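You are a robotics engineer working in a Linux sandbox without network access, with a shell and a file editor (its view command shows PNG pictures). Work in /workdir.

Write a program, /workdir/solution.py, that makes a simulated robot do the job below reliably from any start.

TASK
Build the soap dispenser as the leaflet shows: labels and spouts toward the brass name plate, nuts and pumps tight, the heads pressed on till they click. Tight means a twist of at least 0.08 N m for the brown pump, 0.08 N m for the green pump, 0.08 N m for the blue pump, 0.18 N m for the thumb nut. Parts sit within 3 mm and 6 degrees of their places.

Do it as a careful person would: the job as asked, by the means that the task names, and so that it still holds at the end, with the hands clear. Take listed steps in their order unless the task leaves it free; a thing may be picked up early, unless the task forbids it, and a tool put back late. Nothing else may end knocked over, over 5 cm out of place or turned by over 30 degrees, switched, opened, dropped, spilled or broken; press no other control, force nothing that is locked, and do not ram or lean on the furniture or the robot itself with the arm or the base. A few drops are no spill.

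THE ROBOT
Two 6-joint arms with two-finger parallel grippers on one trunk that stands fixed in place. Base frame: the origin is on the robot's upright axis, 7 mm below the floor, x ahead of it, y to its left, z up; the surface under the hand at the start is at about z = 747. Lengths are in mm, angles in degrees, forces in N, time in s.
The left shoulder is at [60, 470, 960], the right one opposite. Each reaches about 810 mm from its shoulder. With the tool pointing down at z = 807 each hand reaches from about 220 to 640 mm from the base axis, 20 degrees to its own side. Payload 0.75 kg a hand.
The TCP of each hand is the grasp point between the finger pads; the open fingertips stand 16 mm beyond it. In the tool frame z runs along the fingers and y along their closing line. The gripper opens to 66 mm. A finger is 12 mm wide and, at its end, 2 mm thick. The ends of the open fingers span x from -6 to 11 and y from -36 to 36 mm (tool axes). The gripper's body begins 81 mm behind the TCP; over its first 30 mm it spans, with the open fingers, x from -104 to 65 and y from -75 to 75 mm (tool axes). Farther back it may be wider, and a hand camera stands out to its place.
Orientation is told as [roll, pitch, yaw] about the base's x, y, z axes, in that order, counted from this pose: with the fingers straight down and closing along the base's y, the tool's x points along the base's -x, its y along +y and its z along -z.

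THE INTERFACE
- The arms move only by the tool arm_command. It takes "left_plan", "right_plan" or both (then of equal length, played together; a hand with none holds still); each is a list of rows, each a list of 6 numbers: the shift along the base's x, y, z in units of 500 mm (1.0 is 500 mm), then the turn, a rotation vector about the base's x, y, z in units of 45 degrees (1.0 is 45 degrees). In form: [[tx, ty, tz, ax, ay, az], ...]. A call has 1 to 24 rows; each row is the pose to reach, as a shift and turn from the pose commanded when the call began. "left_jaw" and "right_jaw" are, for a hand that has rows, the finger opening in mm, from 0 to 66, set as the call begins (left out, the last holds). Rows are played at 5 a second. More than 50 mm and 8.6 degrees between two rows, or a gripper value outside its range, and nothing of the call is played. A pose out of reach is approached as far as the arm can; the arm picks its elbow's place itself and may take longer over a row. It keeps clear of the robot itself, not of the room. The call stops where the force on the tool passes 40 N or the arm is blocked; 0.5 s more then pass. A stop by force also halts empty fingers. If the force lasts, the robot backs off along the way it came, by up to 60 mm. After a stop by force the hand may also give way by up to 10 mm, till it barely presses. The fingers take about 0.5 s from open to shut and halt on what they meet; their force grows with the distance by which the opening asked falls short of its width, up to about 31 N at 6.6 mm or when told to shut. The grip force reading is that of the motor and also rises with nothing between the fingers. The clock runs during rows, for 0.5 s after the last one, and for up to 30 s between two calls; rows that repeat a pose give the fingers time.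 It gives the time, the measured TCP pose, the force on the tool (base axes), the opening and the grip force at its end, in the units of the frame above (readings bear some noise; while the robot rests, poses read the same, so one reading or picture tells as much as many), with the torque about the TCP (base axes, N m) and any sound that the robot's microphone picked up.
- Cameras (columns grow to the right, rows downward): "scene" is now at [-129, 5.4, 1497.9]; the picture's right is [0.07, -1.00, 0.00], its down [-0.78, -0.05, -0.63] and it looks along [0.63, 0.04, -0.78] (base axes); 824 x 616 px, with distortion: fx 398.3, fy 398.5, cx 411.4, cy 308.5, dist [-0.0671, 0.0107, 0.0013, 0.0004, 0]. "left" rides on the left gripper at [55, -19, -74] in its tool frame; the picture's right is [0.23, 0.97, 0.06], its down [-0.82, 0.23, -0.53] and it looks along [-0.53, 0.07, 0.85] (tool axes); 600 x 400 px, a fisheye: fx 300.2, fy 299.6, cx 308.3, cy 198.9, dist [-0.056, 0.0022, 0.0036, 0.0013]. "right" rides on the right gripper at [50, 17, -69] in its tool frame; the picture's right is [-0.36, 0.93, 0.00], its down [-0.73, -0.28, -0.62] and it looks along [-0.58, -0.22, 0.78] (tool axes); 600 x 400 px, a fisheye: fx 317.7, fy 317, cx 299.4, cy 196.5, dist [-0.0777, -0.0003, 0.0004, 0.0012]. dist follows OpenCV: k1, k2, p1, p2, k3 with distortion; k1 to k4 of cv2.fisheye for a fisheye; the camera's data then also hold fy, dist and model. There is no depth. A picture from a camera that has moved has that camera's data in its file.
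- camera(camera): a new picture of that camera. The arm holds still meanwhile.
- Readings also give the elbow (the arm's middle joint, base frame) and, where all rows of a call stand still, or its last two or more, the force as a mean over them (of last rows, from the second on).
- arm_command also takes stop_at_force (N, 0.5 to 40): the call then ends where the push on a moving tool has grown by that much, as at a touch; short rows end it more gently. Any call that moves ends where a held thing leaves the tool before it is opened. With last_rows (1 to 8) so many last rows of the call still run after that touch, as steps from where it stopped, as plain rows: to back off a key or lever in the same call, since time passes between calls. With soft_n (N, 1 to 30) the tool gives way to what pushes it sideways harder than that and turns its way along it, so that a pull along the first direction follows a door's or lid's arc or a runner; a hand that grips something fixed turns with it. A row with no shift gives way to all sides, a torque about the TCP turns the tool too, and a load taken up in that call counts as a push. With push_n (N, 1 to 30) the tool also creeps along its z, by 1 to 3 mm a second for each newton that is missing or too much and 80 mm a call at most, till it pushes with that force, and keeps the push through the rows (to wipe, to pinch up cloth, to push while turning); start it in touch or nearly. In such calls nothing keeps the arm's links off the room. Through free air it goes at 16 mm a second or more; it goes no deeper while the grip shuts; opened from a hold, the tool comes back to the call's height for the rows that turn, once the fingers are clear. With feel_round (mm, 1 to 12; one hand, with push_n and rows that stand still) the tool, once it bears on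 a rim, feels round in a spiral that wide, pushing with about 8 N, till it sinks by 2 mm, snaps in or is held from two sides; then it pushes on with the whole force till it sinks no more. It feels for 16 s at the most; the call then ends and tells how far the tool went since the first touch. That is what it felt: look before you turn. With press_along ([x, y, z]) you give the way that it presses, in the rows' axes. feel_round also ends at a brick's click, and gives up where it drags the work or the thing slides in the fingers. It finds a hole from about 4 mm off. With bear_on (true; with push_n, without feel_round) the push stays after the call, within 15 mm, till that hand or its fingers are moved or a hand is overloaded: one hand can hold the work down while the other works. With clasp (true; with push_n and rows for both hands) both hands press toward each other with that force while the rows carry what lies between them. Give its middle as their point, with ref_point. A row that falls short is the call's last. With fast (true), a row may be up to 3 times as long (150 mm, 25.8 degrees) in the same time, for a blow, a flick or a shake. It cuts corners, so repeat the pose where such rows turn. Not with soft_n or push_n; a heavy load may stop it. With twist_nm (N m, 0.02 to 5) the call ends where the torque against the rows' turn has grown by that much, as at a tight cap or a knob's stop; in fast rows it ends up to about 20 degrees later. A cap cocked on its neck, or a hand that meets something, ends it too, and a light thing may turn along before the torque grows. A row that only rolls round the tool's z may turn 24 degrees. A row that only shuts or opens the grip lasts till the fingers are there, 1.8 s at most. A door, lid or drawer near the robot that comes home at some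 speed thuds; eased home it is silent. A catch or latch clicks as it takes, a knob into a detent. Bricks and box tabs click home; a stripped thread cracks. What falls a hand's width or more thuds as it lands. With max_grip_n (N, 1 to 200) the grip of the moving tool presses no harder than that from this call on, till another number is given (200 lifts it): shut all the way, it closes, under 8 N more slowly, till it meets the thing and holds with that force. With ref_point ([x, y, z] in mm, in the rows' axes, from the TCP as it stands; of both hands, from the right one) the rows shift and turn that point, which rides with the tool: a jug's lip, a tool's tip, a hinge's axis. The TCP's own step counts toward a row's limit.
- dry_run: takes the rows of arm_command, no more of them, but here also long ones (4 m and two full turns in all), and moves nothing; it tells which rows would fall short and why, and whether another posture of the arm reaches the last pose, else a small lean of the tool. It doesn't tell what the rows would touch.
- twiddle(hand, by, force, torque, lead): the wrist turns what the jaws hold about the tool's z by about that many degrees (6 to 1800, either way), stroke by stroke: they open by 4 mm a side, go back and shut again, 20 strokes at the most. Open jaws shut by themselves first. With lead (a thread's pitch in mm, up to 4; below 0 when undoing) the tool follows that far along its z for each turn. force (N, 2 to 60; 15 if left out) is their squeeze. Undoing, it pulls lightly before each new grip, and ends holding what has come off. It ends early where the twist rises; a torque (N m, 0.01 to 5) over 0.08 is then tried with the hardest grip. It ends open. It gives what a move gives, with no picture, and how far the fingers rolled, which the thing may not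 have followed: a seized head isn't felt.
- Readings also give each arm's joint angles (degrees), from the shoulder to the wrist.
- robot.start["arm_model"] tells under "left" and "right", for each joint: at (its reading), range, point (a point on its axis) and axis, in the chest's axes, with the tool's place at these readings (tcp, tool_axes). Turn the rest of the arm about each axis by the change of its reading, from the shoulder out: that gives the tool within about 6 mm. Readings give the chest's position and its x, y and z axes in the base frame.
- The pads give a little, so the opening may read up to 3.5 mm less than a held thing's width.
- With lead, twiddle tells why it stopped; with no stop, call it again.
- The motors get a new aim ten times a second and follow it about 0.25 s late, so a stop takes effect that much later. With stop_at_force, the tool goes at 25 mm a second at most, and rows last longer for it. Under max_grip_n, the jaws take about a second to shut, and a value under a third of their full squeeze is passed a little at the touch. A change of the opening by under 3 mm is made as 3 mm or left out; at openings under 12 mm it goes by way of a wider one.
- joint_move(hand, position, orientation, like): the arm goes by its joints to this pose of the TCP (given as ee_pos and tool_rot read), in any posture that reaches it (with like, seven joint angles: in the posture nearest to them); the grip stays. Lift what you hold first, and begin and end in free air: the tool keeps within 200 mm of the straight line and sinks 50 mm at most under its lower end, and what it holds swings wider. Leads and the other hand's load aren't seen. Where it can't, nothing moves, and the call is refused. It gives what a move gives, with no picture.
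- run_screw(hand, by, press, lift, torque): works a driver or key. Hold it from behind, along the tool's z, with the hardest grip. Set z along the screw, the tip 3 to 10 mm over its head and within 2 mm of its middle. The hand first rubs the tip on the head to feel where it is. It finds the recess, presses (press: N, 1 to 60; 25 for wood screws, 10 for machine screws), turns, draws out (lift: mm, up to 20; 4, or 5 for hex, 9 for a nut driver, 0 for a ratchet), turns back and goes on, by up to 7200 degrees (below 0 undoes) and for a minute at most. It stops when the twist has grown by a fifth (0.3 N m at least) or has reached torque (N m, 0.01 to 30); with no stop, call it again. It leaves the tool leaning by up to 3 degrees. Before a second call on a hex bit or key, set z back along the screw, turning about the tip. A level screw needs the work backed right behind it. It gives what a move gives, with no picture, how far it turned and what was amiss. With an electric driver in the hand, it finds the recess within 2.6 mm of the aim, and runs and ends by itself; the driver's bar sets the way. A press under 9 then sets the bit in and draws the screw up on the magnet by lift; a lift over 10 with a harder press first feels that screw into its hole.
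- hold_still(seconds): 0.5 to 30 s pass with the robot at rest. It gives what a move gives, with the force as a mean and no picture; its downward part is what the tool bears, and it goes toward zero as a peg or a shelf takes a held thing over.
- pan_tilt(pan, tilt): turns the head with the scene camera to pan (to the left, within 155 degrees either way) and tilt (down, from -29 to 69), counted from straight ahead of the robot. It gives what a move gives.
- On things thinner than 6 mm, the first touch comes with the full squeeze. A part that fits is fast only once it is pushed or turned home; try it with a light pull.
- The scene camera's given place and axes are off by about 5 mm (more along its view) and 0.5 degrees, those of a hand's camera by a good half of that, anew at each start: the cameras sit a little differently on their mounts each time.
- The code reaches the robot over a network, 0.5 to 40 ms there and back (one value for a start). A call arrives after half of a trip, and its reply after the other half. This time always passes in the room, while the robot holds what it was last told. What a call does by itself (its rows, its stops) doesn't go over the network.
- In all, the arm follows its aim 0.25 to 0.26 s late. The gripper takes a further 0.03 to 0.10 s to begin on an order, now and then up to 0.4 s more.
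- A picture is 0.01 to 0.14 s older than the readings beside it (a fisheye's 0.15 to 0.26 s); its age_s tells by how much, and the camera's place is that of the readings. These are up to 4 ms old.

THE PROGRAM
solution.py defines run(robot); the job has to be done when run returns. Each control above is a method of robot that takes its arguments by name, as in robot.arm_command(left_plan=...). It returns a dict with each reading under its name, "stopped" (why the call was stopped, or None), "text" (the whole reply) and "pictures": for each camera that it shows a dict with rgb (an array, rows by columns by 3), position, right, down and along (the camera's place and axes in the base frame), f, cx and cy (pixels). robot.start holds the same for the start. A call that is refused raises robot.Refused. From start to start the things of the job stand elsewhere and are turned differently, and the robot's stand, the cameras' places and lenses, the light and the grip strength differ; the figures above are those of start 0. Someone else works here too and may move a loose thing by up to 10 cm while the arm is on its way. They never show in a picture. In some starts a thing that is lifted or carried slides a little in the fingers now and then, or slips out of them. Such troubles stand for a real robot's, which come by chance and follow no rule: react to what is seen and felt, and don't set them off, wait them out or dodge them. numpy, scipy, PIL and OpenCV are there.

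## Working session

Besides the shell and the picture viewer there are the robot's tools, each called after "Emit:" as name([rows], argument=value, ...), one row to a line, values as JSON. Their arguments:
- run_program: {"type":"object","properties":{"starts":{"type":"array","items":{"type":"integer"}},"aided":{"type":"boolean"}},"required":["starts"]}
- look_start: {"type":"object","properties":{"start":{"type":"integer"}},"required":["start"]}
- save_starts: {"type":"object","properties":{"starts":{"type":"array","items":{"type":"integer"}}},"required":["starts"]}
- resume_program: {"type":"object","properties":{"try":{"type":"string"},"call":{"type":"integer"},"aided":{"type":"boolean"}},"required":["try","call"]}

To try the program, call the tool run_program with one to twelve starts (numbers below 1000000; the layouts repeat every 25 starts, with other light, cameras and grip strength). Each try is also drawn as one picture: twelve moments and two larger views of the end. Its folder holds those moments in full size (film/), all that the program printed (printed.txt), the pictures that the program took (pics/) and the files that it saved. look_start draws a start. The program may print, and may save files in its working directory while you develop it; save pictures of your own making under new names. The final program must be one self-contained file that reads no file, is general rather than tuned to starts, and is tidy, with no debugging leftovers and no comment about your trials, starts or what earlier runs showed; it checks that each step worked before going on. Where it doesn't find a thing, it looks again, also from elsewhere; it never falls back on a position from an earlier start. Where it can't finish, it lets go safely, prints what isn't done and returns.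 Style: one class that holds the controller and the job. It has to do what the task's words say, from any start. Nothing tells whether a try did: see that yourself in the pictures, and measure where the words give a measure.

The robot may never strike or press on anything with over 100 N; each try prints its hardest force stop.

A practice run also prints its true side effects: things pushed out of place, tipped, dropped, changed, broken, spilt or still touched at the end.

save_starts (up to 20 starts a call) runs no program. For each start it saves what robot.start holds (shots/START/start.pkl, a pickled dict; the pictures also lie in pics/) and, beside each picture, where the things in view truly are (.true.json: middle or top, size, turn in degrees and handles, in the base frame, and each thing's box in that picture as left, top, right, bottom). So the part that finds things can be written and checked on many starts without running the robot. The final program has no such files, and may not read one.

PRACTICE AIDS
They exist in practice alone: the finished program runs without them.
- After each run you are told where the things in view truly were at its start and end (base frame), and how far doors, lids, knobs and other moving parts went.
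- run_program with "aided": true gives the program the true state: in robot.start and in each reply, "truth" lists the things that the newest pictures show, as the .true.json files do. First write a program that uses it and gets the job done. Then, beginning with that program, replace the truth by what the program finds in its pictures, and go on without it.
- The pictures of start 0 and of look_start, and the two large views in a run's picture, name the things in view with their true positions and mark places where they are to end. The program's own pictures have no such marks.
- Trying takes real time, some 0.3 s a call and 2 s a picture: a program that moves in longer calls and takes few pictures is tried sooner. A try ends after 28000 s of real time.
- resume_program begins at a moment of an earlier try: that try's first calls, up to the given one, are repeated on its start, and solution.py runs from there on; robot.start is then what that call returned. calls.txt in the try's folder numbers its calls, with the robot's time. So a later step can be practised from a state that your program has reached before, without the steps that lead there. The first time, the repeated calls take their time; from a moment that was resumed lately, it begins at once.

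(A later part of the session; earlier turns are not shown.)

```bash
cd /workdir && cat src/50_state.py src/55_seeing.py
```

```text
COLOURS = dict(brown=BROWN, green=GREEN, blue=BLUE)
SLACK = np.array([0.8, 0.8, 0.8, 0.15, 0.15, 0.15])
CELL = 15
SURE, GOOD_FIT, POOR_FIT = 0.6, 0.5, 0.3


class Dispenser:
    """The controller and the job."""

    def __init__(self, robot):
        self.robot, self.reading = robot, robot.start
        self.random = np.random.default_rng(0)
        self.covariance, self.frames, self.things = np.zeros((0, 0)), [], []
        self.table = self.add_frame(shift(Z * 741), (0, 0, 10, 0, 0, 0))
        self.scene = self.add_frame(ROOM, (5, 5, 8, 0.5, 0.5, 0.5), tint=None)
        self.arms = [self.add_arm(name) for name in ("left", "right")]
        top = self.arms[0].shoulder[2, 3] - 127
        self.deck = block((-400, -620, 500), (178, 620, top), BLACK).solids
        self.fixtures = np.concatenate([self.deck] + [
            placed(rod(0, -130, 20, 95, BLACK).solids, arm.shoulder) for arm in self.arms])
        self.cells = grid(range(185, 800, CELL), range(-690, 640, CELL), [0])
        self.unseen, self.bare = np.ones(len(self.cells)), np.zeros(len(self.cells))
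        self.ceiling = 210
        lying = turn(Y, 90)
        self.leaflet = self.add_thing("leaflet", make_leaflet(), LABEL)
        self.base = self.add_thing("base", make_base(), SLATE, symmetry=2)
        self.stand = self.add_thing("pump stand", make_stand(), WOOD)
        self.bar = self.add_thing("lock bar", make_bar(), PALE,
                                  [ROOM, shift(Z * 14)], symmetry=2)
        self.bottles = [self.add_thing(f"{name} bottle", make_bottle(paint), paint,
                                       [ROOM, shift(Z * 23.1) @ lying], symmetry=4)
                        for name, paint in COLOURS.items()]
        self.pumps = [self.add_thing(f"{name} pump", make_pump(paint), paint,
                                     [shift(Z * 16.1) @ lying])
                      for name, paint in COLOURS.items()]
        self.heads = [self.add_thing(f"{name} head", make_head(paint), paint)
                      for name, paint in COLOURS.items()]
        self.nuts = [self.add_thing(f"{name} nut", make_nut(), BRASS)
                     for name in ("first", "second")]

    # What is known, and how well

    def add_slot(self, sigma):
        slot = len(self.covariance) + np.arange(6)
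        self.covariance = np.pad(self.covariance, (0, 6))
        self.covariance[slot, slot] = np.square(sigma)
        return slot

    def add_frame(self, pose, sigma, **more):
        self.frames.append(Record(pose=pose, slot=self.add_slot(sigma), **more))
        return self.frames[-1]

    def add_arm(self, name):
        shoulder = shift(np.add(self.reading["chest position"],
                                self.reading["arm_model"][name]["point"][1]))
        view = make_view(self.reading["pictures"][name])
        mount = invert(self.read_tool(name)) @ view.pose
        arm = Record(name=name, shoulder=shoulder, lag=np.zeros(6), load=None, parked=False,
                     view=view, stiction=np.ones(6), bias=np.zeros(6),
                     slot=self.add_slot((1, 0.7, 0.8, 2.5, 2.5, 2.5)),
                     root=self.add_frame(shoulder, (5, 5, 2.5, 0.3, 0.3, 0)),
                     slack=self.add_frame(ROOM, SLACK),
                     camera=self.add_frame(mount, (2.5, 2.5, 3, 0.35, 0.35, 0.35), tint=None))
        arm.joints = inverse(invert(shoulder) @ self.read_tool(name))
        arm.fingers = self.add_frame(ROOM, np.zeros(6), name=name, paint=BLACK, hand=arm,
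                                     mounted=False)
        return arm

    def add_thing(self, name, body, paint, rests=(ROOM,), symmetry=1):
        self.things.append(self.add_frame(
            ROOM, np.zeros(6), name=name, kind=name.split()[-1], shape=body, paint=paint,
            rests=np.array(rests), votes=np.zeros(symmetry), found=False, hand=None, mounted=False,
            fit=0, trust=0, grips=GRIPS.get(name.split()[-1])))
        return self.things[-1]

    def read_tool(self, name):
        pose = shift(self.reading[f"{name}_ee_pos"])
        angles = self.reading[f"{name}_tool_rot"]
        pose[:3, :3] = Rotation.from_euler("xyz", angles, degrees=True).as_matrix()
        return pose @ DOWN

    def opening(self, arm):
        return self.reading[f"{arm.name}_opening"]

    def tool(self, arm):
        """Where the tool truly is."""
        return arm.root.pose @ forward(arm.joints + arm.bias)[2] @ arm.slack.pose

    def parent(self, thing):
        """The frame that holds a thing's pose: a tool, the base or the room."""
        return self.tool(thing.hand) if thing.hand else self.base.pose if thing.mounted else ROOM

    def pose(self, thing):
        return self.parent(thing) @ thing.pose

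    def known(self):
        return [thing for thing in self.things if thing.found]

    def loosen(self, frame, sigma):
        self.covariance[frame.slot, frame.slot] += np.square(sigma)

    def assume(self, thing, pose, sigma, hand=None, under=None):
        """Starts the estimate of a thing afresh: in a hand, on the table or on the base."""
        thing.pose, thing.hand, thing.found, thing.mounted = pose, hand, True, under is self.base
        link = np.eye(len(self.covariance))
        link[thing.slot] = 0
        if under is self.table:
            link[np.ix_(thing.slot, under.slot)] = leverage(ROOM, under.pose, pose[:3, 3])
        self.covariance = link @ self.covariance @ link.T
        self.loosen(thing, sigma)

    def correct(self, step):
        for frame in self.frames:
            frame.pose = nudge(frame.pose, step[frame.slot])
        for arm in self.arms:
            arm.bias = arm.bias + step[arm.slot]

    def call(self, control, **arguments):
        """Runs a control. An arm's small unmodelled errors change as it travels."""
        self.reading = getattr(self.robot, control)(**arguments)
        for arm in self.arms:
            joints = inverse(invert(arm.shoulder) @ self.read_tool(arm.name))
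            kept = np.exp(-length(joints - arm.joints) / 60 - 0.03)
            arm.joints, slot = joints, arm.slack.slot
            arm.slack.pose = nudge(ROOM, gap(arm.slack.pose, ROOM) * kept)
            self.covariance[slot] *= kept
            self.covariance[:, slot] *= kept
            self.loosen(arm.slack, SLACK * np.sqrt(1 - kept ** 2))
        return self.reading

    # Seeing

    def snap(self, arm):
        """A new picture from an arm's camera, or from the scene camera if there is no arm."""
        name = arm.name if arm else "scene"
        view = make_view(self.robot.camera(camera=name)["pictures"][name])
        view.arm, view.given = arm, view.pose
        self.aim(view)
        self.screen(view)
        camera = arm.camera if arm else self.scene
        spots = grid(range(230, 720, 14), range(-520, 520, 14), [self.table.pose[2, 3]])
        spots = spots[inside(view, project(view, spots))]
        spots = spots[~hidden(self.screens(view), view.pose[:3, 3], spots)]
        if len(spots) > 40 or camera.tint is None:
            tint = tints(sample(view.image, project(view, spots)))
            camera.tint = np.median(tint[tint[:, 2] >= np.percentile(tint[:, 2], 40)], 0)
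        appraise(view, camera.tint)
        return view

    def aim(self, view):
        arm = view.arm
        view.pose = self.tool(arm) @ arm.camera.pose if arm else view.given @ self.scene.pose

    def screen(self, view):
        for arm in self.arms:
            arm.fingers.shape = join(*[moved(body, shift(Y * side * self.opening(arm) / 2))
                                       for side, body in FINGERS.items()])
        view.solids = {thing.name: placed(thing.shape.solids, self.pose(thing), 0.7)
                       for thing in self.known() + [arm.fingers for arm in self.arms]}
        view.solids["deck"] = self.deck

    def screens(self, view, thing=None):
        return np.concatenate([solids for name, solids in view.solids.items()
                               if not thing or name != thing.name])

    def sensitivity(self, view, thing):
        """The step of a thing against the camera, for each error in the estimate."""
        matrix, arm, pivot = np.zeros((6, len(self.covariance))), view.arm, self.pose(thing)[:3, 3]
        matrix[:, thing.slot] = leverage(self.parent(thing), thing.pose, pivot)
        if thing.mounted:
            matrix[:, self.base.slot] = leverage(ROOM, self.base.pose, pivot)
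        if not arm:
            matrix[:, self.scene.slot] = -leverage(view.given, self.scene.pose, pivot)
            return matrix
        tool = self.tool(arm)
        matrix[:, arm.camera.slot] = -leverage(tool, arm.camera.pose, pivot)
        if not thing.hand:
            joints = arm.joints + arm.bias
            lever = leverage(arm.root.pose, forward(joints)[2], pivot)
            matrix[:, arm.slot] = -lever @ jacobian(joints)
            matrix[:, arm.root.slot] = -leverage(ROOM, arm.root.pose, pivot)
            matrix[:, arm.slack.slot] = -leverage(tool, arm.slack.pose, pivot)
        return matrix

    def look(self, arm=None):
        """Takes a picture, follows the known things in it and seeks those that are missing."""
        view = self.snap(arm)
        if arm and not arm.load and self.opening(arm) > 15:
            self.follow(view, arm.fingers)
        sizes = {}
        for thing in self.known():
            thing.fit = 0
            if thing.hand in (None, arm):
                part = visible(view, thing.shape, self.pose(thing), self.screens(view, thing))
                sizes[thing.name] = extent(view, part, self.pose(thing))
        for thing in sorted(self.known(), key=lambda thing: -sizes.get(thing.name, 0)):
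            if sizes.get(thing.name, 0) > 8:
                self.judge(view, thing, self.follow(view, thing))
        for thing in self.things:
            if not thing.hand and not thing.mounted and thing.trust < SURE:
                self.seek(view, thing)
        cells = carry(self.table.pose, self.cells)
        quality = sight(view, self.screens(view), cells, Z)
        self.unseen *= 1 - 0.9 * quality
        self.bare += quality * sample(view.paints[TABLE], project(view, cells))
        self.note("look", view)
        return view

    def follow(self, view, thing):
        """Fits a thing near where it is expected. A good fit goes into the estimate."""
        pose, screens = self.pose(thing), self.screens(view, thing)
        matrix = self.sensitivity(view, thing)
        doubt = matrix @ self.covariance @ matrix.T + 0.4 ** 2 * np.eye(6)
        sighting = fit_edges(view, thing.shape, pose, pose, doubt, screens)
        scale = view.focal[0] / length(pose[:3, 3] - view.pose[:3, 3])
        blur = np.sqrt(np.trace(doubt[:3, :3]))
        if len(sighting.part.edges) and (sighting.fit < 0.65 or blur * scale > 6):
            doubt += np.diag([2.5, 2.5, 1, 1, 1, 3]) ** 2
            jitter, part = np.linalg.cholesky(doubt).T, thinned(sighting.part, 120)
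            seeds = nudge(pose, self.random.normal(0, 1.2, (400, 6)) @ jitter)
            best = climb(lambda poses: likeness(view, part, thing.paint, poses), seeds,
                         jitter / 2, self.random)
            other = fit_edges(view, thing.shape, best, pose, doubt, screens)
            if other.fit > sighting.fit + 0.05:
                sighting = other
        sighting.fit *= sighting.share > 0.2 or length(gap(sighting.pose, pose)) < 4
        if sighting.fit > GOOD_FIT:
            self.absorb(view, thing, sighting)
        elif blur > 11 or scale < 0.5 or colouring(view, sighting.part, pose, BLACK) > -0.5:
            sighting.share = 0
        return sighting

    def absorb(self, view, thing, sighting):
        """The filter's update. A thing that is far from where it should be has been moved."""
        weights, force = edge_pull(view, sighting.part.edges, sighting.pose, 1)
        relative, offset = invert(view.pose) @ sighting.pose, np.zeros(len(self.covariance))
        for _ in range(4):
            matrix = self.sensitivity(view, thing)
            miss = gap(view.pose @ relative, self.pose(thing)) + matrix @ offset
            doubt = matrix @ self.covariance @ matrix.T
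            damping = np.linalg.inv(np.eye(6) + weights @ doubt)
            pull = damping @ (force + weights @ miss)
            if not offset.any() and pull @ doubt @ pull > 20 and thing.paint != BLACK:
                self.note("jump", thing, sighting.pose, pull @ doubt @ pull, *miss)
                self.loosen(thing, np.kron(np.eye(2), abs(self.parent(thing)[:3, :3].T))
                            @ abs(miss) * 2)
                continue
            step = self.covariance @ matrix.T @ pull
            self.correct(step - offset)
            self.aim(view)
            offset = step
        link = matrix @ self.covariance
        self.covariance -= link.T @ (damping @ weights + weights @ damping.T) / 2 @ link
        self.screen(view)

    def judge(self, view, thing, sighting):
        """Notes how well a thing suits the picture, and which way its label or plate faces."""
        thing.fit = sighting.fit
        if sighting.fit <= GOOD_FIT and sighting.share > 0.6:
            thing.trust *= 0 if sighting.fit < POOR_FIT else 0.8 if thing.trust < SURE else 1
        if sighting.fit > GOOD_FIT:
            thing.trust = max(thing.trust, sighting.worth)
            turns = turn(Z, np.arange(len(thing.votes)) * 360 / len(thing.votes))
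            thing.votes += [marking(view, thing.shape, thing.paint, self.pose(thing) @ spin,
                                    self.screens(view, thing)) for spin in turns]
            best = thing.votes.argmax()
            thing.pose, thing.votes = thing.pose @ turns[best], np.roll(thing.votes, -best)

    def seek(self, view, thing):
        """Searches the table in the picture for a thing."""
        others = [other for other in self.known() if other is not thing and other.trust]
        blanked = blank(view, [(other.shape, self.pose(other), other.paint) for other in others
                               if other.paint in (thing.paint, *PAINTS[thing.paint][2])])
        screens = np.concatenate([self.deck] + [view.solids[other.name] for other in others])
        middle = thing.shape.skin[thing.shape.skin[:, 7] == thing.paint, :3].mean(0)
        size = length(thing.shape.skin[:, :3] - middle).mean()
        jitter = np.diag([2 + size / 10, 2 + size / 10, 0, 0, 0, min(500 / size, 30)])
        coarse = moved(thinned(thing.shape, 130), shift(-middle))
        rests = self.table.pose @ (thing.rests if thing.found else thing.rests[[-(thing is self.bar)]])
        yaws = (-120, -60) if thing is self.leaflet else (0, 360)
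        seeds = guesses(blanked, thing, rests, yaws, screens, self.random) @ shift(middle)
        taken = self.obstacles(*[other for other in self.things if other.trust < SURE])[1:]
        best = None
        for _ in range(3):
            if len(seeds) < 20 or (best and best.fit > 0.7):
                break
            pose = climb(lambda poses: likeness(blanked, coarse, thing.paint, poses)
                         * in_area(poses[..., :3, 3]), seeds, jitter, self.random)
            seeds = seeds[length(seeds[:, :3, 3] - pose[:3, 3]) > 20 + size]
            overlap = np.mean(clearance(taken, carry(pose, coarse.skin[:, :3])) < 0)
            pose = pose @ shift(-middle)
            sighting = fit_edges(blanked, thing.shape, pose, pose, np.diag([5, 5, 3, 1, 1, 5]) ** 2,
                                 self.screens(view, thing))
            self.note("seek", thing, pose, sighting.fit, sighting.share, sighting.worth, overlap)
            if (sighting.fit * min(0.5 + sighting.share, 1) > GOOD_FIT and sighting.share > 0.4
                    and overlap < 0.1 and sighting.worth > (best.worth if best else 0)):
                best, start = sighting, pose
        if best and best.worth > thing.trust + 0.04:
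            self.assume(thing, start, (30, 30, 0.3, 0.2, 0.2, 15), under=self.table)
            thing.votes[:] = 0
            self.absorb(view, thing, best)
            self.judge(view, thing, best)

    def note(self, *what):
        pass
```

```bash
cd /workdir && cat src/60_moving.py src/65_finding.py src/70_handling.py
```

```text
    # Moving. Paths are lists of joint angles as the arm reads them.

    def solve(self, arm, poses):
        return inverse(invert(arm.root.pose) @ poses @ invert(arm.slack.pose)) - arm.bias

    def obstacles(self, *but):
        """The solids of the room and of the things in it. The table's top comes first."""
        return np.concatenate([placed(TABLE_TOP, self.table.pose), self.fixtures]
                              + [placed(thing.shape.solids, self.pose(thing))
                                 for thing in self.known()
                                 if not thing.hand and all(thing is not other for other in but)])

    def room(self, arm, path, balls, solids):
        """The free distance round the forearm and the hand's balls, at each posture."""
        elbow, wrist, tool = forward(path + arm.bias)
        forearm = carry(arm.root.pose, np.linspace(wrist, elbow, 5, axis=-2))
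        points = np.concatenate([carry(arm.root.pose @ tool, balls[:, :3]), forearm], -2)
        return np.min(clearance(solids, points) - np.r_[balls[:, 3], [40] * 5], -1)

    def band(self, arm, joints):
        return friction(joints)[0] * arm.stiction

    def play(self, arm, path, jaw=None, force=None, **options):
        """Runs a path and tells whether it was stopped.

        The rows aim past each joint's dead band, and past its give under the force.
        """
        start, lag, plan = commanded(arm.joints, arm.lag), arm.lag, [np.zeros(6)]
        for before, joints in zip([arm.joints, *path], path):
            band = self.band(arm, joints)
            moves = abs(joints - before) > 0.02
            lag = np.where(moves, np.sign(joints - before) * band, np.clip(lag, -band, band))
            if force is not None:
                lag = GIVE * np.degrees(force @ jacobian(joints)[:3]) / 1000
            step = gap(commanded(joints, lag), start)
            count = int(max(length((step - plan[-1]).reshape(2, 3)) / (47, 8.1))) + 1
            plan += list(np.linspace(plan[-1], step, count + 1)[1:])
        if jaw is not None:
            options[f"{arm.name}_jaw"] = float(jaw)
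        return self.send(arm, plan[1:], path[-1] + lag, **options)

    def send(self, arm, steps, aim, **options):
        """Plays steps from the commanded pose, which end with the joints aimed at these angles."""
        plan = np.array([*steps[:23], steps[:24][-1]]) / np.repeat([500, 45], 3)
        reply = self.call("arm_command", **{f"{arm.name}_plan": plan.tolist()}, **options)
        stopped = bool(reply["stopped"]) or "out of reach" in reply["text"] or len(steps) > 24
        arm.lag = -friction(arm.joints)[1] * bool(reply["stopped"]) if stopped else aim - arm.joints
        return stopped

    def roll(self, arm, angle, pace=23, pitch=0, **options):
        """Turns the wrist alone to an angle, following a thread. Tells whether it was stopped."""
        start, by = commanded(arm.joints, arm.lag), angle - arm.joints[5] - arm.lag[5]
        step = np.r_[start[:3, 2] * pitch / 360, start[:3, 2]] * by
        aim = inverse(nudge(start, step)) - friction(arm.joints)[1]
        steps = np.linspace(0 * step, step, int(abs(by) / pace) + 2)[1:]
        return self.send(arm, steps, aim, **options)

    def swing(self, arm, path, jaw=None):
        """Runs a path through free air. What the joints fall short shows their friction."""
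        before = arm.lag / self.band(arm, arm.joints)
        if self.play(arm, path, jaw):
            raise RuntimeError(f"the {arm.name} arm was stopped: {self.reading['stopped']}")
        band, short = self.band(arm, arm.joints), path[-1] - arm.joints
        change = (arm.lag - short) / band - np.clip(before, -1, 1)
        if length(path[-1] - path[0]) < 15 and abs(before[1]) < 1.5:
            learnt = 0.5 * short * change / (change ** 2 + 1) / np.maximum(band, 0.5)
            arm.stiction = np.clip(arm.stiction * np.exp(np.clip(learnt, -0.2, 0.2)), 0.6, 2.2)
        arm.lag = np.clip(arm.lag, -band, band)

    def stay(self, arm, rows=1, **options):
        """Holds the commanded pose, while the fingers or a push do their work."""
        options[f"{arm.name}_plan"] = [[0.0] * 6] * rows
        return self.call("arm_command", **options)

    def jaw(self, arm, opening, **options):
        self.stay(arm, 3, **{f"{arm.name}_jaw": float(opening)}, **options)

    def line(self, arm, goal, pace=20):
        """A straight path to a tool pose, with so many mm to a row."""
        step = gap(goal, self.tool(arm))
        count = int(np.clip(max(length(step[:3]) / pace, length(step[3:]) / 5) + 1, 1, 20))
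        path = self.solve(arm, nudge(self.tool(arm), np.linspace(0 * step, step, count + 1)[1:]))
        if headroom(path).min() < -8:
            raise RuntimeError(f"the {arm.name} hand can't reach its goal")
        return path

    def glide(self, arm, goal, pace=20):
        self.swing(arm, self.line(arm, goal, pace))

    def trim(self, arm, goal, tip=ROOM):
        """Corrects a small sideways miss of a point of the tool without the sticky shoulder."""
        joints, weights = arm.joints + arm.bias, np.array([1, 1, 0.2, 0.7, 0.7, 1.5])
        here = self.tool(arm) @ tip
        rates = leverage(arm.root.pose, forward(joints)[2], here[:3, 3]) @ jacobian(joints)
        rates = rates * weights[:, None] * (1, 0, 1, 1, 1, 1)
        step = np.linalg.solve(rates.T @ rates + 0.3 * np.eye(6),
                               rates.T @ (gap(goal @ tip, here) * weights))
        self.swing(arm, [arm.joints + step * (abs(step) > 0.02)])

    def settle(self, arm, goal, tolerance=1.0, pace=20):
        """Brings the tool to a pose in free air, creeping up on it against the friction."""
        for _ in range(6):
            miss = gap(goal, self.tool(arm))
            if abs(miss[2]) > 1 + tolerance or length(miss) > 5:
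                self.glide(arm, goal, pace)
            elif max(length(miss[:2]), length(miss[3:])) > tolerance:
                self.trim(arm, goal)
            else:
                break

    def route(self, arm, goal, jaw):
        """A path to a posture that keeps the arm and its load clear of everything."""
        balls, solids = hand_balls(max(jaw, self.opening(arm))), self.obstacles()
        if arm.load:
            balls = np.r_[balls, hull(arm.load, arm.load.pose)]
        ends = np.array([arm.joints, goal])
        spare, best, found = self.room(arm, ends, balls, solids), None, 0
        for attempt in range(300):
            raising = self.random.uniform(0, min(4 * attempt, 40), (2, 1))
            vias = ends + raising * (0, -1, 0.3, 0, 0.7, 0)
            vias += self.random.normal(0, min(attempt / 6, 15), (2, 6)) * (0.5, 0, 1, 0.5, 0.7, 1)
            path = through(np.r_[ends[:1], np.clip(vias, LOWEST, HIGHEST), ends[1:]])
            places = forward(path)[2][:, :3, 3]
            needed = np.min(spare[:, None] - 2 + length(places - places[[0, -1], None]) / 5, 0)
            lack = np.max(np.minimum(needed, 35) - self.room(arm, path, balls, solids))
            cost = len(path) + 10 * max(lack, 0)
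            if not best or cost < best.cost:
                best = Record(path=path[1:], cost=cost, lack=lack)
            found += lack <= 0
            if found > 3 or (found and not attempt):
                break
        if best.lack > 8:
            raise RuntimeError(f"no free way for the {arm.name} hand")
        return best.path

    def travel(self, arm, goal, jaw=None):
        """Takes an arm to a posture, after parking the other one."""
        for other in self.arms:
            if other is not arm and not other.parked:
                self.park(other)
        arm.parked = False
        self.follow_route(arm, goal, jaw)

    def follow_route(self, arm, goal, jaw):
        path = self.route(arm, goal, jaw or 0)
        for piece in np.array_split(path, len(path) // 17 + 1):
            self.swing(arm, piece, jaw)

    def park(self, arm):
        side = np.sign(arm.shoulder[1, 3])
        self.follow_route(arm, inverse(shift((200, 50 * side, 100)) @ DOWN), None)
        arm.parked = True

    # Finding things

    def inspect(self, points, normals, weights, arm=None, distance=(200, 340), choices=40):
        """Looks from where a hand's camera best sees these points of a surface."""
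        count, solids, options = 600, self.obstacles(), []
        for arm in [arm] if arm else self.arms:
            targets = self.random.choice(points, count, p=weights / weights.sum())
            lean, tilt, spin = self.random.uniform((-35, -15, -150), (35, 70, 150), (count, 3)).T
            poses = (turn(Z, heading(targets - arm.shoulder[:3, 3])) @ turn(X, lean)
                     @ turn(Y, -tilt) @ DOWN @ turn(Z, spin))
            eyes = poses @ arm.camera.pose @ shift(Z * self.random.uniform(*distance, (count, 1)))
            poses = shift(targets - eyes[:, :3, 3]) @ poses
            path, balls = self.solve(arm, poses), hand_balls(self.opening(arm))
            fine = (headroom(path) > 8) & (poses[:, 2, 3] > self.table.pose[2, 3] + self.ceiling)
            path, poses = path[fine][:choices], poses[fine][:choices]
            if not len(path):
                continue
            for joints, pose, room in zip(path, poses, self.room(arm, path, balls, solids)):
                arm.view.pose = pose @ arm.camera.pose
                screens = np.r_[solids, placed(arm.fingers.shape.solids, pose)]
                gain = weights @ sight(arm.view, screens, points, normals) * (room > 30)
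                effort = 1 + length(joints - arm.joints) / 600 + 0.3 * arm.parked
                options.append(Record(arm=arm, joints=joints, worth=gain / effort))
        best = max(options, key=lambda option: option.worth, default=None)
        if best and best.worth > 0:
            self.travel(best.arm, best.joints)
            self.look(best.arm)

    def overview(self):
        for arm in self.arms:
            if not arm.parked:
                self.park(arm)
        self.look()

    def scan(self, weights, arm=None, choices=40):
        """Looks at the table where it hasn't been seen well."""
        weights = weights * (self.unseen + 1e-3) * (self.bare > -0.3) + 1e-9
        chosen = self.random.choice(len(weights), 500, p=weights / weights.sum())
        points = carry(self.table.pose, self.cells[chosen] + 10 * Z)
        self.inspect(points, Z, np.ones(len(points)), arm, choices=choices)

    def survey(self):
        """Finds everything, and teaches the filter each arm's errors from a few postures."""
        self.call("pan_tilt", pan=0, tilt=52)
        self.overview()
        for arm in self.arms:
            for _ in range(6):
                points = np.array([thing.pose[:3, 3] + 40 * Z for thing in self.known()
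                                   if thing.trust] + [(400, 0, 800)])
                self.inspect(points, Z, np.exp(-length(points - arm.shoulder[:3, 3]) / 300), arm,
                             (240, 380), choices=4)
                self.ceiling -= 8
        self.ceiling = 70

    def examine(self, thing, paints=range(BLUE + 1)):
        """Takes a close look at a thing, or at its faces with these paints."""
        skin = moved(thing.shape, self.pose(thing)).skin
        skin = thinned(shape(skin=[skin[np.isin(skin[:, 7], paints)]]), 150).skin
        size = length(np.ptp(skin[:, :3], axis=0))
        self.inspect(skin[:, :3] + 2 * skin[:, 3:6], skin[:, 3:6], skin[:, 6],
                     distance=(130 + size / 2, 280 + size / 2))

    def find(self, thing):
        """Looks for a thing till it is beyond doubt: where it was, then ever farther off."""
        if thing.found and not thing.trust:
            self.unseen[:] = 1
        for attempt in range(24):
            if thing.trust > SURE - attempt / 200:
                return
            if thing.trust and attempt % 3 < 2:
                self.examine(thing)
            elif attempt % 6 == 2:
                self.overview()
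            else:
                centre = thing.pose[:2, 3] if thing.found else (420, 0)
                radius = 100 + 40 * attempt if thing.found else 600
                self.scan(np.exp(-(length(self.cells[:, :2] - centre) / radius) ** 2))
        raise LookupError(f"the {thing.name} is nowhere to be seen")

    def read_mark(self, thing):
        """Looks at the side where the label or plate should be, till that is beyond doubt."""
        for attempt in range(8):
            self.find(thing)
            if thing.votes[0] - thing.votes[1:].max(initial=0 if attempt < 3 else -np.inf) > 100:
                return
            self.examine(thing, MARKS)
        raise LookupError(f"the front of the {thing.name} can't be made out")

    # Picking up and putting down

    def footing(self, points):
        """The evidence that there is bare table under these points."""
        corner, size = self.cells[0, :2], self.cells[-1, :2] - self.cells[0, :2]
        row, column = np.moveaxis(np.clip(points[..., :2] - corner, 0, size) / CELL + 0.5, -1, 0)
        return self.bare.reshape(-1, int(size[1] / CELL) + 1)[row.astype(int), column.astype(int)]

    def effort(self, arm, tools):
        tilt = slant(-tools[..., :3, 2])
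        return strain(self.solve(arm, tools)) + np.where(tilt > 76, np.inf, (tilt / 50) ** 2)

    def way(self, arm, thing, pose, grip, rise=0):
        """The shifts that lead out from a grip on a thing at this pose, and their risk.

        With a rise, the thing is in the dispenser and the way leads that far straight up.
        """
        tool, balls, others = pose @ grip.pose, hand_balls(grip.jaw), self.obstacles(thing)
        solids = np.r_[others[1:], placed(thing.shape.solids, pose)]
        start = self.solve(arm, tool[None])
        if min(self.room(arm, start, balls, part)[0] for part in (others[:1], solids)) < 0:
            return None
        flat = [unit(axis * (1, 1, 0)) for axis in (-tool[:3, 2], pose[:3, 2], -pose[:3, 2])]
        steps, ways = np.array([0, 0.12, 0.3, 0.5, 0.75, 1]), []
        for rank, out in enumerate([rise * Z] if rise else [70 * Z, -80 * tool[:3, 2]]
                                   + [size * axis for size in (70, 150) for axis in flat]):
            shifts = np.outer(steps, out) + np.outer(steps > 0, 12 * Z) * (rank > 1)
            path = self.solve(arm, shift(shifts) @ tool)
            if headroom(path).min() < 0:
                continue
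            room = self.room(arm, path, balls, solids)
            if not rise:
                load = self.room(arm, path, hull(thing, invert(grip.pose)), others[1:])
                room = np.minimum(room, load + 6 * (steps < 0.2))
            if room.min() > 0 and room[-1] > 4:
                ways.append(Record(shifts=shifts, risk=rank / 5 + 3 * np.exp(-room / 3).max()))
                if room.min() > 4:
                    break
        return min(ways, key=lambda way: way.risk, default=None)

    def plan(self, thing, goals, grips, costs=0, rise=0):
        """The easiest move of a thing to one of the goals: an arm, a grip and both ways."""
        poses = np.array([grip.pose for grip in grips])
        moves, ways_in = [], {}
        for arm in self.arms:
            taking = (self.effort(arm, self.pose(thing) @ poses) + [grip.cost for grip in grips]
                      + self.random.uniform(0, 0.2, len(grips)) + 0.2 * arm.parked)
            if thing.hand:
                taking = np.full(len(grips), 0 if thing.hand is arm else np.inf)
            usable = np.flatnonzero(np.isfinite(taking))
            totals = (taking[usable] + self.effort(arm, goals[:, None] @ poses[usable])
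                      + np.reshape(costs, (-1, 1)))
            trials = 0
            for goal, column in zip(*np.unravel_index(np.argsort(totals, None), totals.shape)):
                total, grip, key = totals[goal, column], grips[usable[column]], (arm.name, column)
                if trials > 60 or total + 0.3 >= min([move.cost for move in moves] + [np.inf]):
                    break
                if key not in ways_in:
                    ways_in[key] = (Record(risk=0) if thing.hand
                                    else self.way(arm, thing, thing.pose, grip))
                if ways_in[key]:
                    trials += 1
                    way_out = self.way(arm, thing, goals[goal], grip, rise)
                    if way_out:
                        trials += 5
                        moves.append(Record(
                            arm=arm, grip=grip, goal=goals[goal], way_in=ways_in[key],
                            way_out=way_out, cost=total + ways_in[key].risk + way_out.risk))
        return min(moves, key=lambda move: move.cost, default=None)

    def free_spots(self, thing, keep_off=()):
        """Resting poses on bare table, and how crowded each one is."""
        cells = self.cells[(self.bare > 0.3) & (self.cells[:, 0] < 600)
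                           & (abs(self.cells[:, 1]) < 560)]
        spots = (self.table.pose @ shift(self.random.choice(cells, 1500))
                 @ turn(Z, self.random.uniform(0, 360, 1500)) @ thing.rests[0])
        points = carry(spots, hull(thing, ROOM)[::2, :3])
        room = clearance(np.concatenate([self.obstacles(thing)[1:], *keep_off]), points).min(-1)
        fine = (room > 22) & (self.footing(points).min(-1) > 0) & (points[..., 0].min(-1) > 225)
        return spots[fine], 3 * np.exp(-room[fine] / 30)

    def plan_relay(self, thing, goals):
        """A move to a spot on the table from which the thing is easier to mount."""
        spots, costs = self.free_spots(thing)
        poses = np.array([grip.pose for grip in thing.grips if grip.final])
        onward = np.min([self.effort(arm, spots[:, None] @ poses)
                         + self.effort(arm, goals[:, None] @ poses).min(0)
                         for arm in self.arms], (0, 2))
        costs += np.minimum(onward, 15 + length(spots[:, :2, 3] - (280, 0)) / 20)
        costs += length(spots[:, :3, 3] - self.pose(thing)[:3, 3]) / 500
        costs += self.random.uniform(0, 0.5, len(costs))
        return self.plan(thing, spots, thing.grips, costs)

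    def confirm(self, arm, thing, planned):
        """Looks whether a thing still is where a move was planned for."""
        self.look(arm)
        change = gap(thing.pose, planned)
        if not thing.trust or length(change[:3]) > 15 or length(change[3:]) > 15:
            raise RuntimeError(f"the {thing.name} isn't where it was")

    def pick(self, thing, move):
        arm, grip, shifts, planned = move.arm, move.grip, move.way_in.shifts, thing.pose
        self.travel(arm, self.solve(arm, shift(shifts[-1]) @ planned @ grip.pose), grip.jaw)
        self.confirm(arm, thing, planned)
        self.settle(arm, shift(shifts[2]) @ thing.pose @ grip.pose, 2)
        self.confirm(arm, thing, planned)
        self.settle(arm, thing.pose @ grip.pose, 1.2, 8)
        held = invert(self.tool(arm)) @ thing.pose
        self.jaw(arm, 0)
        self.note("gripped", thing, self.opening(arm), gap(held, invert(grip.pose)))
        if abs(self.opening(arm) + 1 - grip.width) > 5:
            self.jaw(arm, grip.jaw)
            self.glide(arm, shift(shifts[-1]) @ self.tool(arm))
            thing.trust = 0
            raise RuntimeError(f"the grip missed the {thing.name}")
        held[1, 3] = invert(grip.pose)[1, 3]
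        self.assume(thing, held, (1.5, 1.5, 1.5, 3, 4, 3), hand=arm)
        arm.load, arm.grip, start = thing, grip, self.tool(arm)
        for offset in shifts[[1, -1]]:
            self.glide(arm, shift(offset) @ start, 12)

    def holding(self, arm, pose):
        """The tool pose that brings the arm's load to this pose."""
        return pose @ invert(arm.load.pose)

    def release(self, arm, pose, sigma, under):
        thing, arm.load = arm.load, None
        self.jaw(arm, arm.grip.jaw)
        self.assume(thing, pose, sigma, under=under)

    def put_down(self, thing, move):
        arm, shifts = move.arm, move.way_out.shifts
        self.travel(arm, self.solve(arm, self.holding(arm, shift(shifts[-1]) @ move.goal)))
        self.look(arm)
        self.settle(arm, self.holding(arm, shift(shifts[1]) @ move.goal), 2)
        self.play(arm, self.line(arm, self.holding(arm, shift(-Z) @ move.goal), 3))
        start = self.tool(arm)
        self.release(arm, move.goal, (3, 3, 0.3, 0.2, 0.2, 5), self.table)
        self.glide(arm, shift(shifts[-1]) @ start)
        self.look(arm)
```

```bash
cd /workdir && cat dev/wrap.py ex/common.py dev/util.py
```

```text
# ---- development wrapper (not part of the final program)
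import sys, pickle, time, os, traceback
sys.path.insert(0, '/workdir/dev')
np.set_printoptions(precision=1, suppress=True, linewidth=200)


class Counter:
    def __init__(s, robot, n=0):
        s.r, s.n, s.start, s.Refused, s.truth, s.log = robot, n, robot.start, robot.Refused, {}, []
        s.keep(robot.start)

    def keep(s, o):
        s.seen = o.get('truth', [])
        for t in s.seen:
            key = t['name']
            if 'nut' in key:
                old = [k for k in s.truth if 'nut' in k]
                old.sort(key=lambda k: length(np.subtract(s.truth[k]['centre'], t['centre'])))
                key = 'nut%d' % len(old) if not old or (len(old) < 2 and length(np.subtract(s.truth[old[0]]['centre'], t['centre'])) > 20) else old[0]
            s.truth[key] = t

    def __getattr__(s, name):
        if name.startswith('__'): raise AttributeError(name)
        def f(**k):
            o = getattr(s.r, name)(**k); s.n += 1; s.keep(o)
            s.log.append((s.n, name, {a: b for a, b in k.items()}, {a: b for a, b in o.items() if a != 'pictures'}))
            if o.get('stopped'): print(f'[{s.n}] {name} stopped:', o['stopped'])
            snd = [l for l in o.get('text', '').split('\n') if 'sound' in l or 'heard' in l]
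            if snd: print(f'[{s.n}]', *snd)
            return o
        return f


class Dev(Dispenser):
    def say(s, *a):
        print(f'[{s.robot.n}]', *[np.round(x, 1) if isinstance(x, (float, np.floating)) else x for x in a])

    def note(s, w, *a):
        import util
        if w == 'look':
            v = a[0]; nm = v.arm.name if v.arm else 'scene'
            os.makedirs('o', exist_ok=True)
            cv2.imwrite(f'o/{s.robot.n:04d}.jpg', util.overlay(s, v, 1.5), [cv2.IMWRITE_JPEG_QUALITY, 85])
            pickle.dump((s.robot.n, nm, v.pose, {t.name: s.pose(t) for t in s.known()}, [(s.tool(a), s.opening(a)) for a in s.arms], (v.arm.camera if v.arm else s.scene).tint), open('looks.pkl', 'ab'))
            s.say(nm, ' '.join(f"{util.short(t)}{'?' * (not t.trust)}{t.fit * 100:.0f}" for t in s.known() if t.fit or not t.trust))
        elif w == 'seek':
            if a[2] > .4: s.say('  seek', a[0].name, a[1][:3, 3].round(), (100 * np.array(a[2:])).astype(int))
        elif w == 'jump':
            s.say('  jump', a[0].name, np.array(a[2:]))
        else:
            s.say(w, *[x.name if hasattr(x, 'name') else x for x in a])

    def report(s):
        import util
        m, med, E = util.compare(s, list(s.robot.truth.values()))
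        s.say('errors', m, 'median', med, ' '.join(f'{util.short(t)}{e}' for t, e in E if abs(e).max() > 2.5))

    def save(s, name):
        r, s.robot = s.robot, None
        rd, s.reading = s.reading, {k: v for k, v in s.reading.items() if k not in ('pictures', 'truth')}
        pickle.dump((r.n, r.truth, vars(s)), open(f'{name}.pkl', 'wb'))
        s.robot, s.reading = r, rd
        s.say('checkpoint', name)


def run(robot):
    t0 = time.time(); out, sys.stdout = sys.stdout, open('dev.txt', 'w', buffering=1)
    if RESUME:
        n, truth, state = pickle.load(open(RESUME, 'rb'))
        d = Dev.__new__(Dev); vars(d).update(state); d.robot = Counter(robot, n); d.robot.truth = truth
        for a in d.arms: vars(a).setdefault('stiction',np.ones(6))
        for t in d.frames: vars(t).setdefault('mounted',False); vars(t).setdefault('trust',.7)
        import util
        for t in d.things: t.grips, t.shape = GRIPS.get(t.kind), util.shape_of(vars(t))
    else:
        d = Dev(Counter(robot)); pickle.dump(robot.start, open('start.pkl', 'wb'))
    try:
        experiment(d)
    except Exception:
        traceback.print_exc(file=sys.stdout); d.save('crash')
    pickle.dump(d.robot.log, open('log.pkl', 'wb'))
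    print('calls', d.robot.n, 'real', round(time.time() - t0), 'sim', d.reading['t'], 'cpu', round(time.process_time())); sys.stdout = out
def bring(d,t,goals,rise):
    for k in range(4):
        d.find(t)
        m=d.plan(t,goals,[g for g in t.grips if g.final],rise=rise)
        if m:
            d.say('direct',t.name,m.arm.name,m.cost,d.solve(m.arm,t.pose@m.grip.pose),d.solve(m.arm,m.goal@m.grip.pose)); d.pick(t,m); return m
        m=d.plan_relay(t,goals); d.say('relay',t.name,m.arm.name,m.cost,m.goal[:3,3],d.solve(m.arm,t.pose@m.grip.pose))
        d.pick(t,m); d.put_down(t,m)
def tr(d,name):
    return [(t['centre'],t['yaw'],t['tilt']) for t in d.robot.seen if t['name']==name]
def state(d,a,txt=''):
    r=d.reading; d.say(txt,'t',r['t'],'F',r[a.name+'_force'],'T',r[a.name+'_wrist_torque'],'open',r[a.name+'_opening'])
def extra(d):
    d.say([l for l in d.reading['text'].split('\n') if not l.startswith(('left','right','chest','head','t:'))])
def align(d,a,t,target,h,off=(0,0),tol=.4,tip=0):
    goal=lambda hh: d.holding(a,shift((*off,hh))@target())
    d.settle(a,goal(h+10),2); d.look(a)
    d.glide(a,goal(h+3),3)
    for i in range(6):
        miss=gap(d.pose(t)@shift(Z*tip),shift((*off,h+3))@target()@shift(Z*tip))
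        if i and length(miss[:2])<tol: break
        if miss[2]>2: d.glide(a,goal(h+3),3)
        else: d.trim(a,goal(h+3),t.pose@shift(Z*tip))
        d.look(a)
    d.say('aligned',i,gap(d.pose(t),target()),a.stiction)
def lower(d,a,t,target,h,off=(0,0),pace=2):
    d.play(a,d.line(a,d.holding(a,shift((*off,h))@target()),pace)); d.say('lowered to',h,gap(d.pose(t),target()),d.reading[a.name+'_force'])
    return gap(d.pose(t),target())[2]
def feed(d,a,t,target,entry,off=(0,0),tip=0,tol=.8):
    goal=lambda hh: d.holding(a,shift((*off,entry+hh))@target())
    miss=lambda: gap(d.pose(t)@shift(Z*tip),shift((*off,entry))@target()@shift(Z*tip))
    d.settle(a,goal(20),3); M=[]
    for i in range(9):
        d.look(a); m=miss(); M.append(m[:3])
        if m[2]<5.5 and length(m[:2])<tol: break
        if m[2]<4: d.trim(a,goal(m[2]),t.pose@shift(Z*tip))
        else: d.glide(a,goal(max(m[2]*.55,2.5)),3)
    d.say('fed',*[m.round(1) for m in M],miss()[3:],a.stiction)
def hover(d,t,goals,rise):
    m=bring(d,t,goals,rise); a=m.arm
    d.travel(a,d.solve(a,d.holding(a,shift(m.way_out.shifts[-1])@m.goal))); d.look(a)
    seat=invert(d.base.pose)@m.goal
    return a,seat
def leave(d,a,t,seat,name,pose=None):
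    d.release(a,d.base.pose@seat if pose is None else pose,(1,1,1,1,1,1.5),d.base); t.seat=seat
    d.glide(a,shift(Z*30)@d.tool(a),6); d.settle(a,shift(Z*30)@d.tool(a),3); d.look(a); d.say('left at',gap(d.pose(t),d.base.pose@seat),tr(d,name),tr(d,'dispenser base'))
def twist(d,a):
    return round(float(np.dot(d.reading[a.name+'_wrist_torque'],d.read_tool(a.name)[:3,2])),3)
def upright(d,a,pose,height):
    """tool pose over the axis of pose, with the present spin"""
    goal=pose@shift(Z*(height+11))
    return goal@turn(Z,heading((invert(goal)@d.tool(a))[:3,1])-90)@DOWN
import sys; sys.path.insert(0,'/workdir')
from main import *
import pickle,json,os,glob,time
np.set_printoptions(precision=2,suppress=True,linewidth=200)
def rtool(o,h):
    T=shift(o[h+'_ee_pos']); T[:3,:3]=Rotation.from_euler('xyz',o[h+'_tool_rot'],degrees=True).as_matrix(); return T@DOWN
def kind_of(n):
    for k,v in [('base','base'),('bottle','bottle'),('lock','bar'),('nut','nut'),('head','head'),('stand','stand'),('pump','pump'),('rest','rest'),('leaflet','leaflet')]:
        if k in n: return v
def colour_of(n): return {'brown':BROWN,'green':GREEN,'blue':BLUE}.get(n.split()[0])
def true_pose(t,yaw=None):
    k=kind_of(t['name']); c=np.array(t['centre']); z=c[2]-t['size'][2]/2; yaw=t['yaw'] if yaw is None else yaw
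    if k=='pump' and t['tilt']>45: return shift(c)@turn(Z,yaw)@turn(Y,90)@shift(Z*31)
    if k=='pump': return shift(c+Z*31)
    return shift([c[0],c[1],z])@turn(Z,yaw)@shift(Y*11.5*(k=='head'))
def shot_truth(i):
    out={}
    for c in ['scene','left','right']:
        for t in json.load(open(f'/workdir/shots/{i}/pics/000_{c}.true.json'))['things']:
            if kind_of(t['name']): out[(t['name'],tuple(t['centre']))]=t
    return list(out.values())
def shape_of(t):
    k=kind_of(t['name']); c=colour_of(t['name'])
    return dict(base=make_base,bar=make_bar,stand=make_stand,nut=make_nut,bottle=lambda:make_bottle(c),pump=lambda:make_pump(c),head=lambda:make_head(c),leaflet=make_leaflet)[k]()
PAL=np.array([(150,190,210),(255,255,255),(255,0,255),(110,80,80),(0,0,0),(0,255,255),(0,140,255),(0,0,180),(0,180,0),(255,60,0)],np.uint8)
def paintmap(v):
    im=PAL[np.where(v.paints[TABLE]>0,0,v.paints.argmax(0))]; im[(v.paints[BROWN]>0)&(v.paints[WOOD]>0)]=(80,80,255); im[v.paints.max(0)<=0]=(128,128,128); return im
def overlay(d,v,S=1.5,gamma=.75):
    im=cv2.resize((255*(v.image[...,::-1]/255)**gamma).astype(np.uint8),None,fx=S,fy=S,interpolation=cv2.INTER_CUBIC)
    for t in d.known():
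        P=d.pose(t); b=visible(v,t.shape,P,d.screens(v,t))
        if not len(b.edges): continue
        uv=trace(v,b.edges,P)[1]
        for p in uv: cv2.circle(im,tuple(((p+.5)*S*16-8).astype(int)),12,(0,0,255) if not t.trust else (0,255,255),-1,cv2.LINE_AA,4)
        cv2.putText(im,f'{t.fit:.2f}',tuple((uv.min(0)*S).astype(int)),0,.4,(255,0,255))
    return im
def compare(d,truth,shiftz=True):
    out=[]; E=[]
    for t in d.things:
        c=[u for u in truth if kind_of(u['name'])==t.kind and (t.kind=='nut' or colour_of(u['name']) in(None,t.paint))]
        if not c: continue
        if not t.found: out.append(f'{t.name}:MISSING'); continue
        P=d.pose(t); c.sort(key=lambda u:length(np.array(u['centre'])-P[:3,3])); u=c[0]
        if t.kind=='pump': e=np.r_[carry(P,-31*Z)-u['centre'],0]
        elif t.kind=='leaflet': e=np.r_[carry(P,[0,96.5,132.5])-u['centre'],(heading(P[:3,0])-u['yaw']+180)%360-180]
        else:
            g=gap(P,true_pose(u)); m={'nut':1e-9,'bar':180,'stand':180}.get(t.kind,360); e=np.r_[g[:3],(g[5]+m/2)%m-m/2]
        E.append((t,e))
    med=np.median([e[:3] for t,e in E],0) if E else 0
    return out,med,[(t,e-np.r_[med,0]) for t,e in E]
def short(t):
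    w=t.name.split(); return {'brown':'r','green':'g','blue':'b','first':'1','second':'2'}.get(w[0],'')+{'bottle':'B','pump':'P','head':'H','nut':'N','leaflet':'lf','base':'base','stand':'st','bar':'bar'}[w[-1]]+':'
def load(path):
    n,truth,state=pickle.load(open(path if path[0]=='/' else f'/workdir/runs/{path}','rb'))
    d=Dispenser.__new__(Dispenser); vars(d).update(state)
    for t in d.frames: vars(t).setdefault('mounted',False); vars(t).setdefault('trust',.7)
    for t in d.things: t.grips, t.shape = GRIPS.get(t.kind), shape_of(vars(t))
    return d,truth
def topmap(d,path='/workdir/v/a.png',extra=(),S=.8):
    W,H=int(1500*S),int(900*S); im=np.full((H,W,3),255,np.uint8)
    px=lambda p:(int((750-p[1])*S),int((900-p[0])*S))
    for c,b in zip(d.cells,d.bare): cv2.circle(im,px(c),int(7*S),(200,235,245) if b>.3 else (200,200,200) if b<-.3 else (245,245,245),-1)
    for a in d.arms: cv2.circle(im,px(a.shoulder[:3,3]),int(555*S),(0,200,0)); cv2.circle(im,px(a.shoulder[:3,3]),8,(0,0,0),-1); cv2.circle(im,px(d.tool(a)[:3,3]),6,(0,0,255),2)
    for t in d.known():
        P=d.pose(t); sk=t.shape.skin; pts=carry(P,sk[:,:3])
        for i in np.argsort(pts[:,2]): cv2.circle(im,px(pts[i]),2,[int(v) for v in PAL[int(sk[i,7])]*.9],-1)
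        cv2.putText(im,short(t),px(P[:3,3]),0,.4,(0,0,0))
    for p in extra: cv2.circle(im,px(p),2,(0,0,255),-1)
    cv2.imwrite(path,im)
def picture(f):
    p=json.load(open(f[:-3]+'json')); p['rgb']=cv2.imread(f)[...,::-1].copy(); return p
class Replay:
    """serves the logged replies and pictures of a run"""
    def __init__(s,run):
        s.log=pickle.load(open(f'/workdir/runs/{run}/log.pkl','rb')); s.pics=sorted(f for f in glob.glob(f'/workdir/runs/{run}/pics/*.png') if '/000_' not in f)
        s.pics.sort(key=lambda f:int(os.path.basename(f).split('_')[0]))
        k=sum(l[1]=='camera' for l in s.log); s.pics=s.pics[-k:]
        n=int(run.split('start')[1]); f=f'/workdir/runs/{run}/start.pkl'
        s.start=pickle.load(open(f if os.path.exists(f) else f'/workdir/shots/{n}/start.pkl','rb')); s.i=s.j=0
    def __getattr__(s,name):
        def f(**k):
            n,nm,kk,o=s.log[s.i]; s.i+=1
            if nm=='camera': o=dict(o,pictures={kk['camera']:picture(s.pics[s.j])}); s.j+=1
            return o
        return f
def replay(run,cls=Dispenser,d=None,upto=1e9):
    r=Replay(run)
    if d is None: d=cls(r)
    d.robot=r
    while r.i<len(r.log) and r.log[r.i][0]<=upto:
        n,nm,k,o=r.log[r.i]; r.n=n
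        if nm=='camera': d.look({a.name:a for a in d.arms}.get(k['camera']))
        else: d.call(nm)
    return d
def looks(run):
    """{call: loader} for every look of a run"""
    f=open(f'/workdir/runs/{run}/looks.pkl','rb'); L=[]
    while f.peek(1): L.append(pickle.load(f))
    pics=sorted(glob.glob(f'/workdir/runs/{run}/pics/*.png'),key=lambda f:int(os.path.basename(f).split('_')[0]))[-len(L):]
    def get(l,p):
        v=make_view(picture(p)); v.pose=l[2]; appraise(v,l[5]); v.things=l[3]; v.tools=l[4]; v.cam=l[1]
        v.solids={n:placed(shape_of(dict(name=n)).solids,P,.7) for n,P in l[3].items()}
        for i,(T,o) in enumerate(l[4]): v.solids[i]=placed(join(*[moved(b,shift(Y*s*o/2)) for s,b in FINGERS.items()]).solids,T,.7)
        v.screens=lambda name:np.concatenate([s for n,s in v.solids.items() if n!=name])
        return v
    return {l[0]:(lambda l=l,p=p:get(l,p)) for l,p in zip(L,pics)}
def surveyed(i):
    d,truth=load(sorted(glob.glob(f'/workdir/runs/*_start{i}/survey.pkl'))[-1])
    for t in d.things: t.trust=.7
    for a in d.arms: vars(a).setdefault('stiction',np.ones(6))
    return d
```

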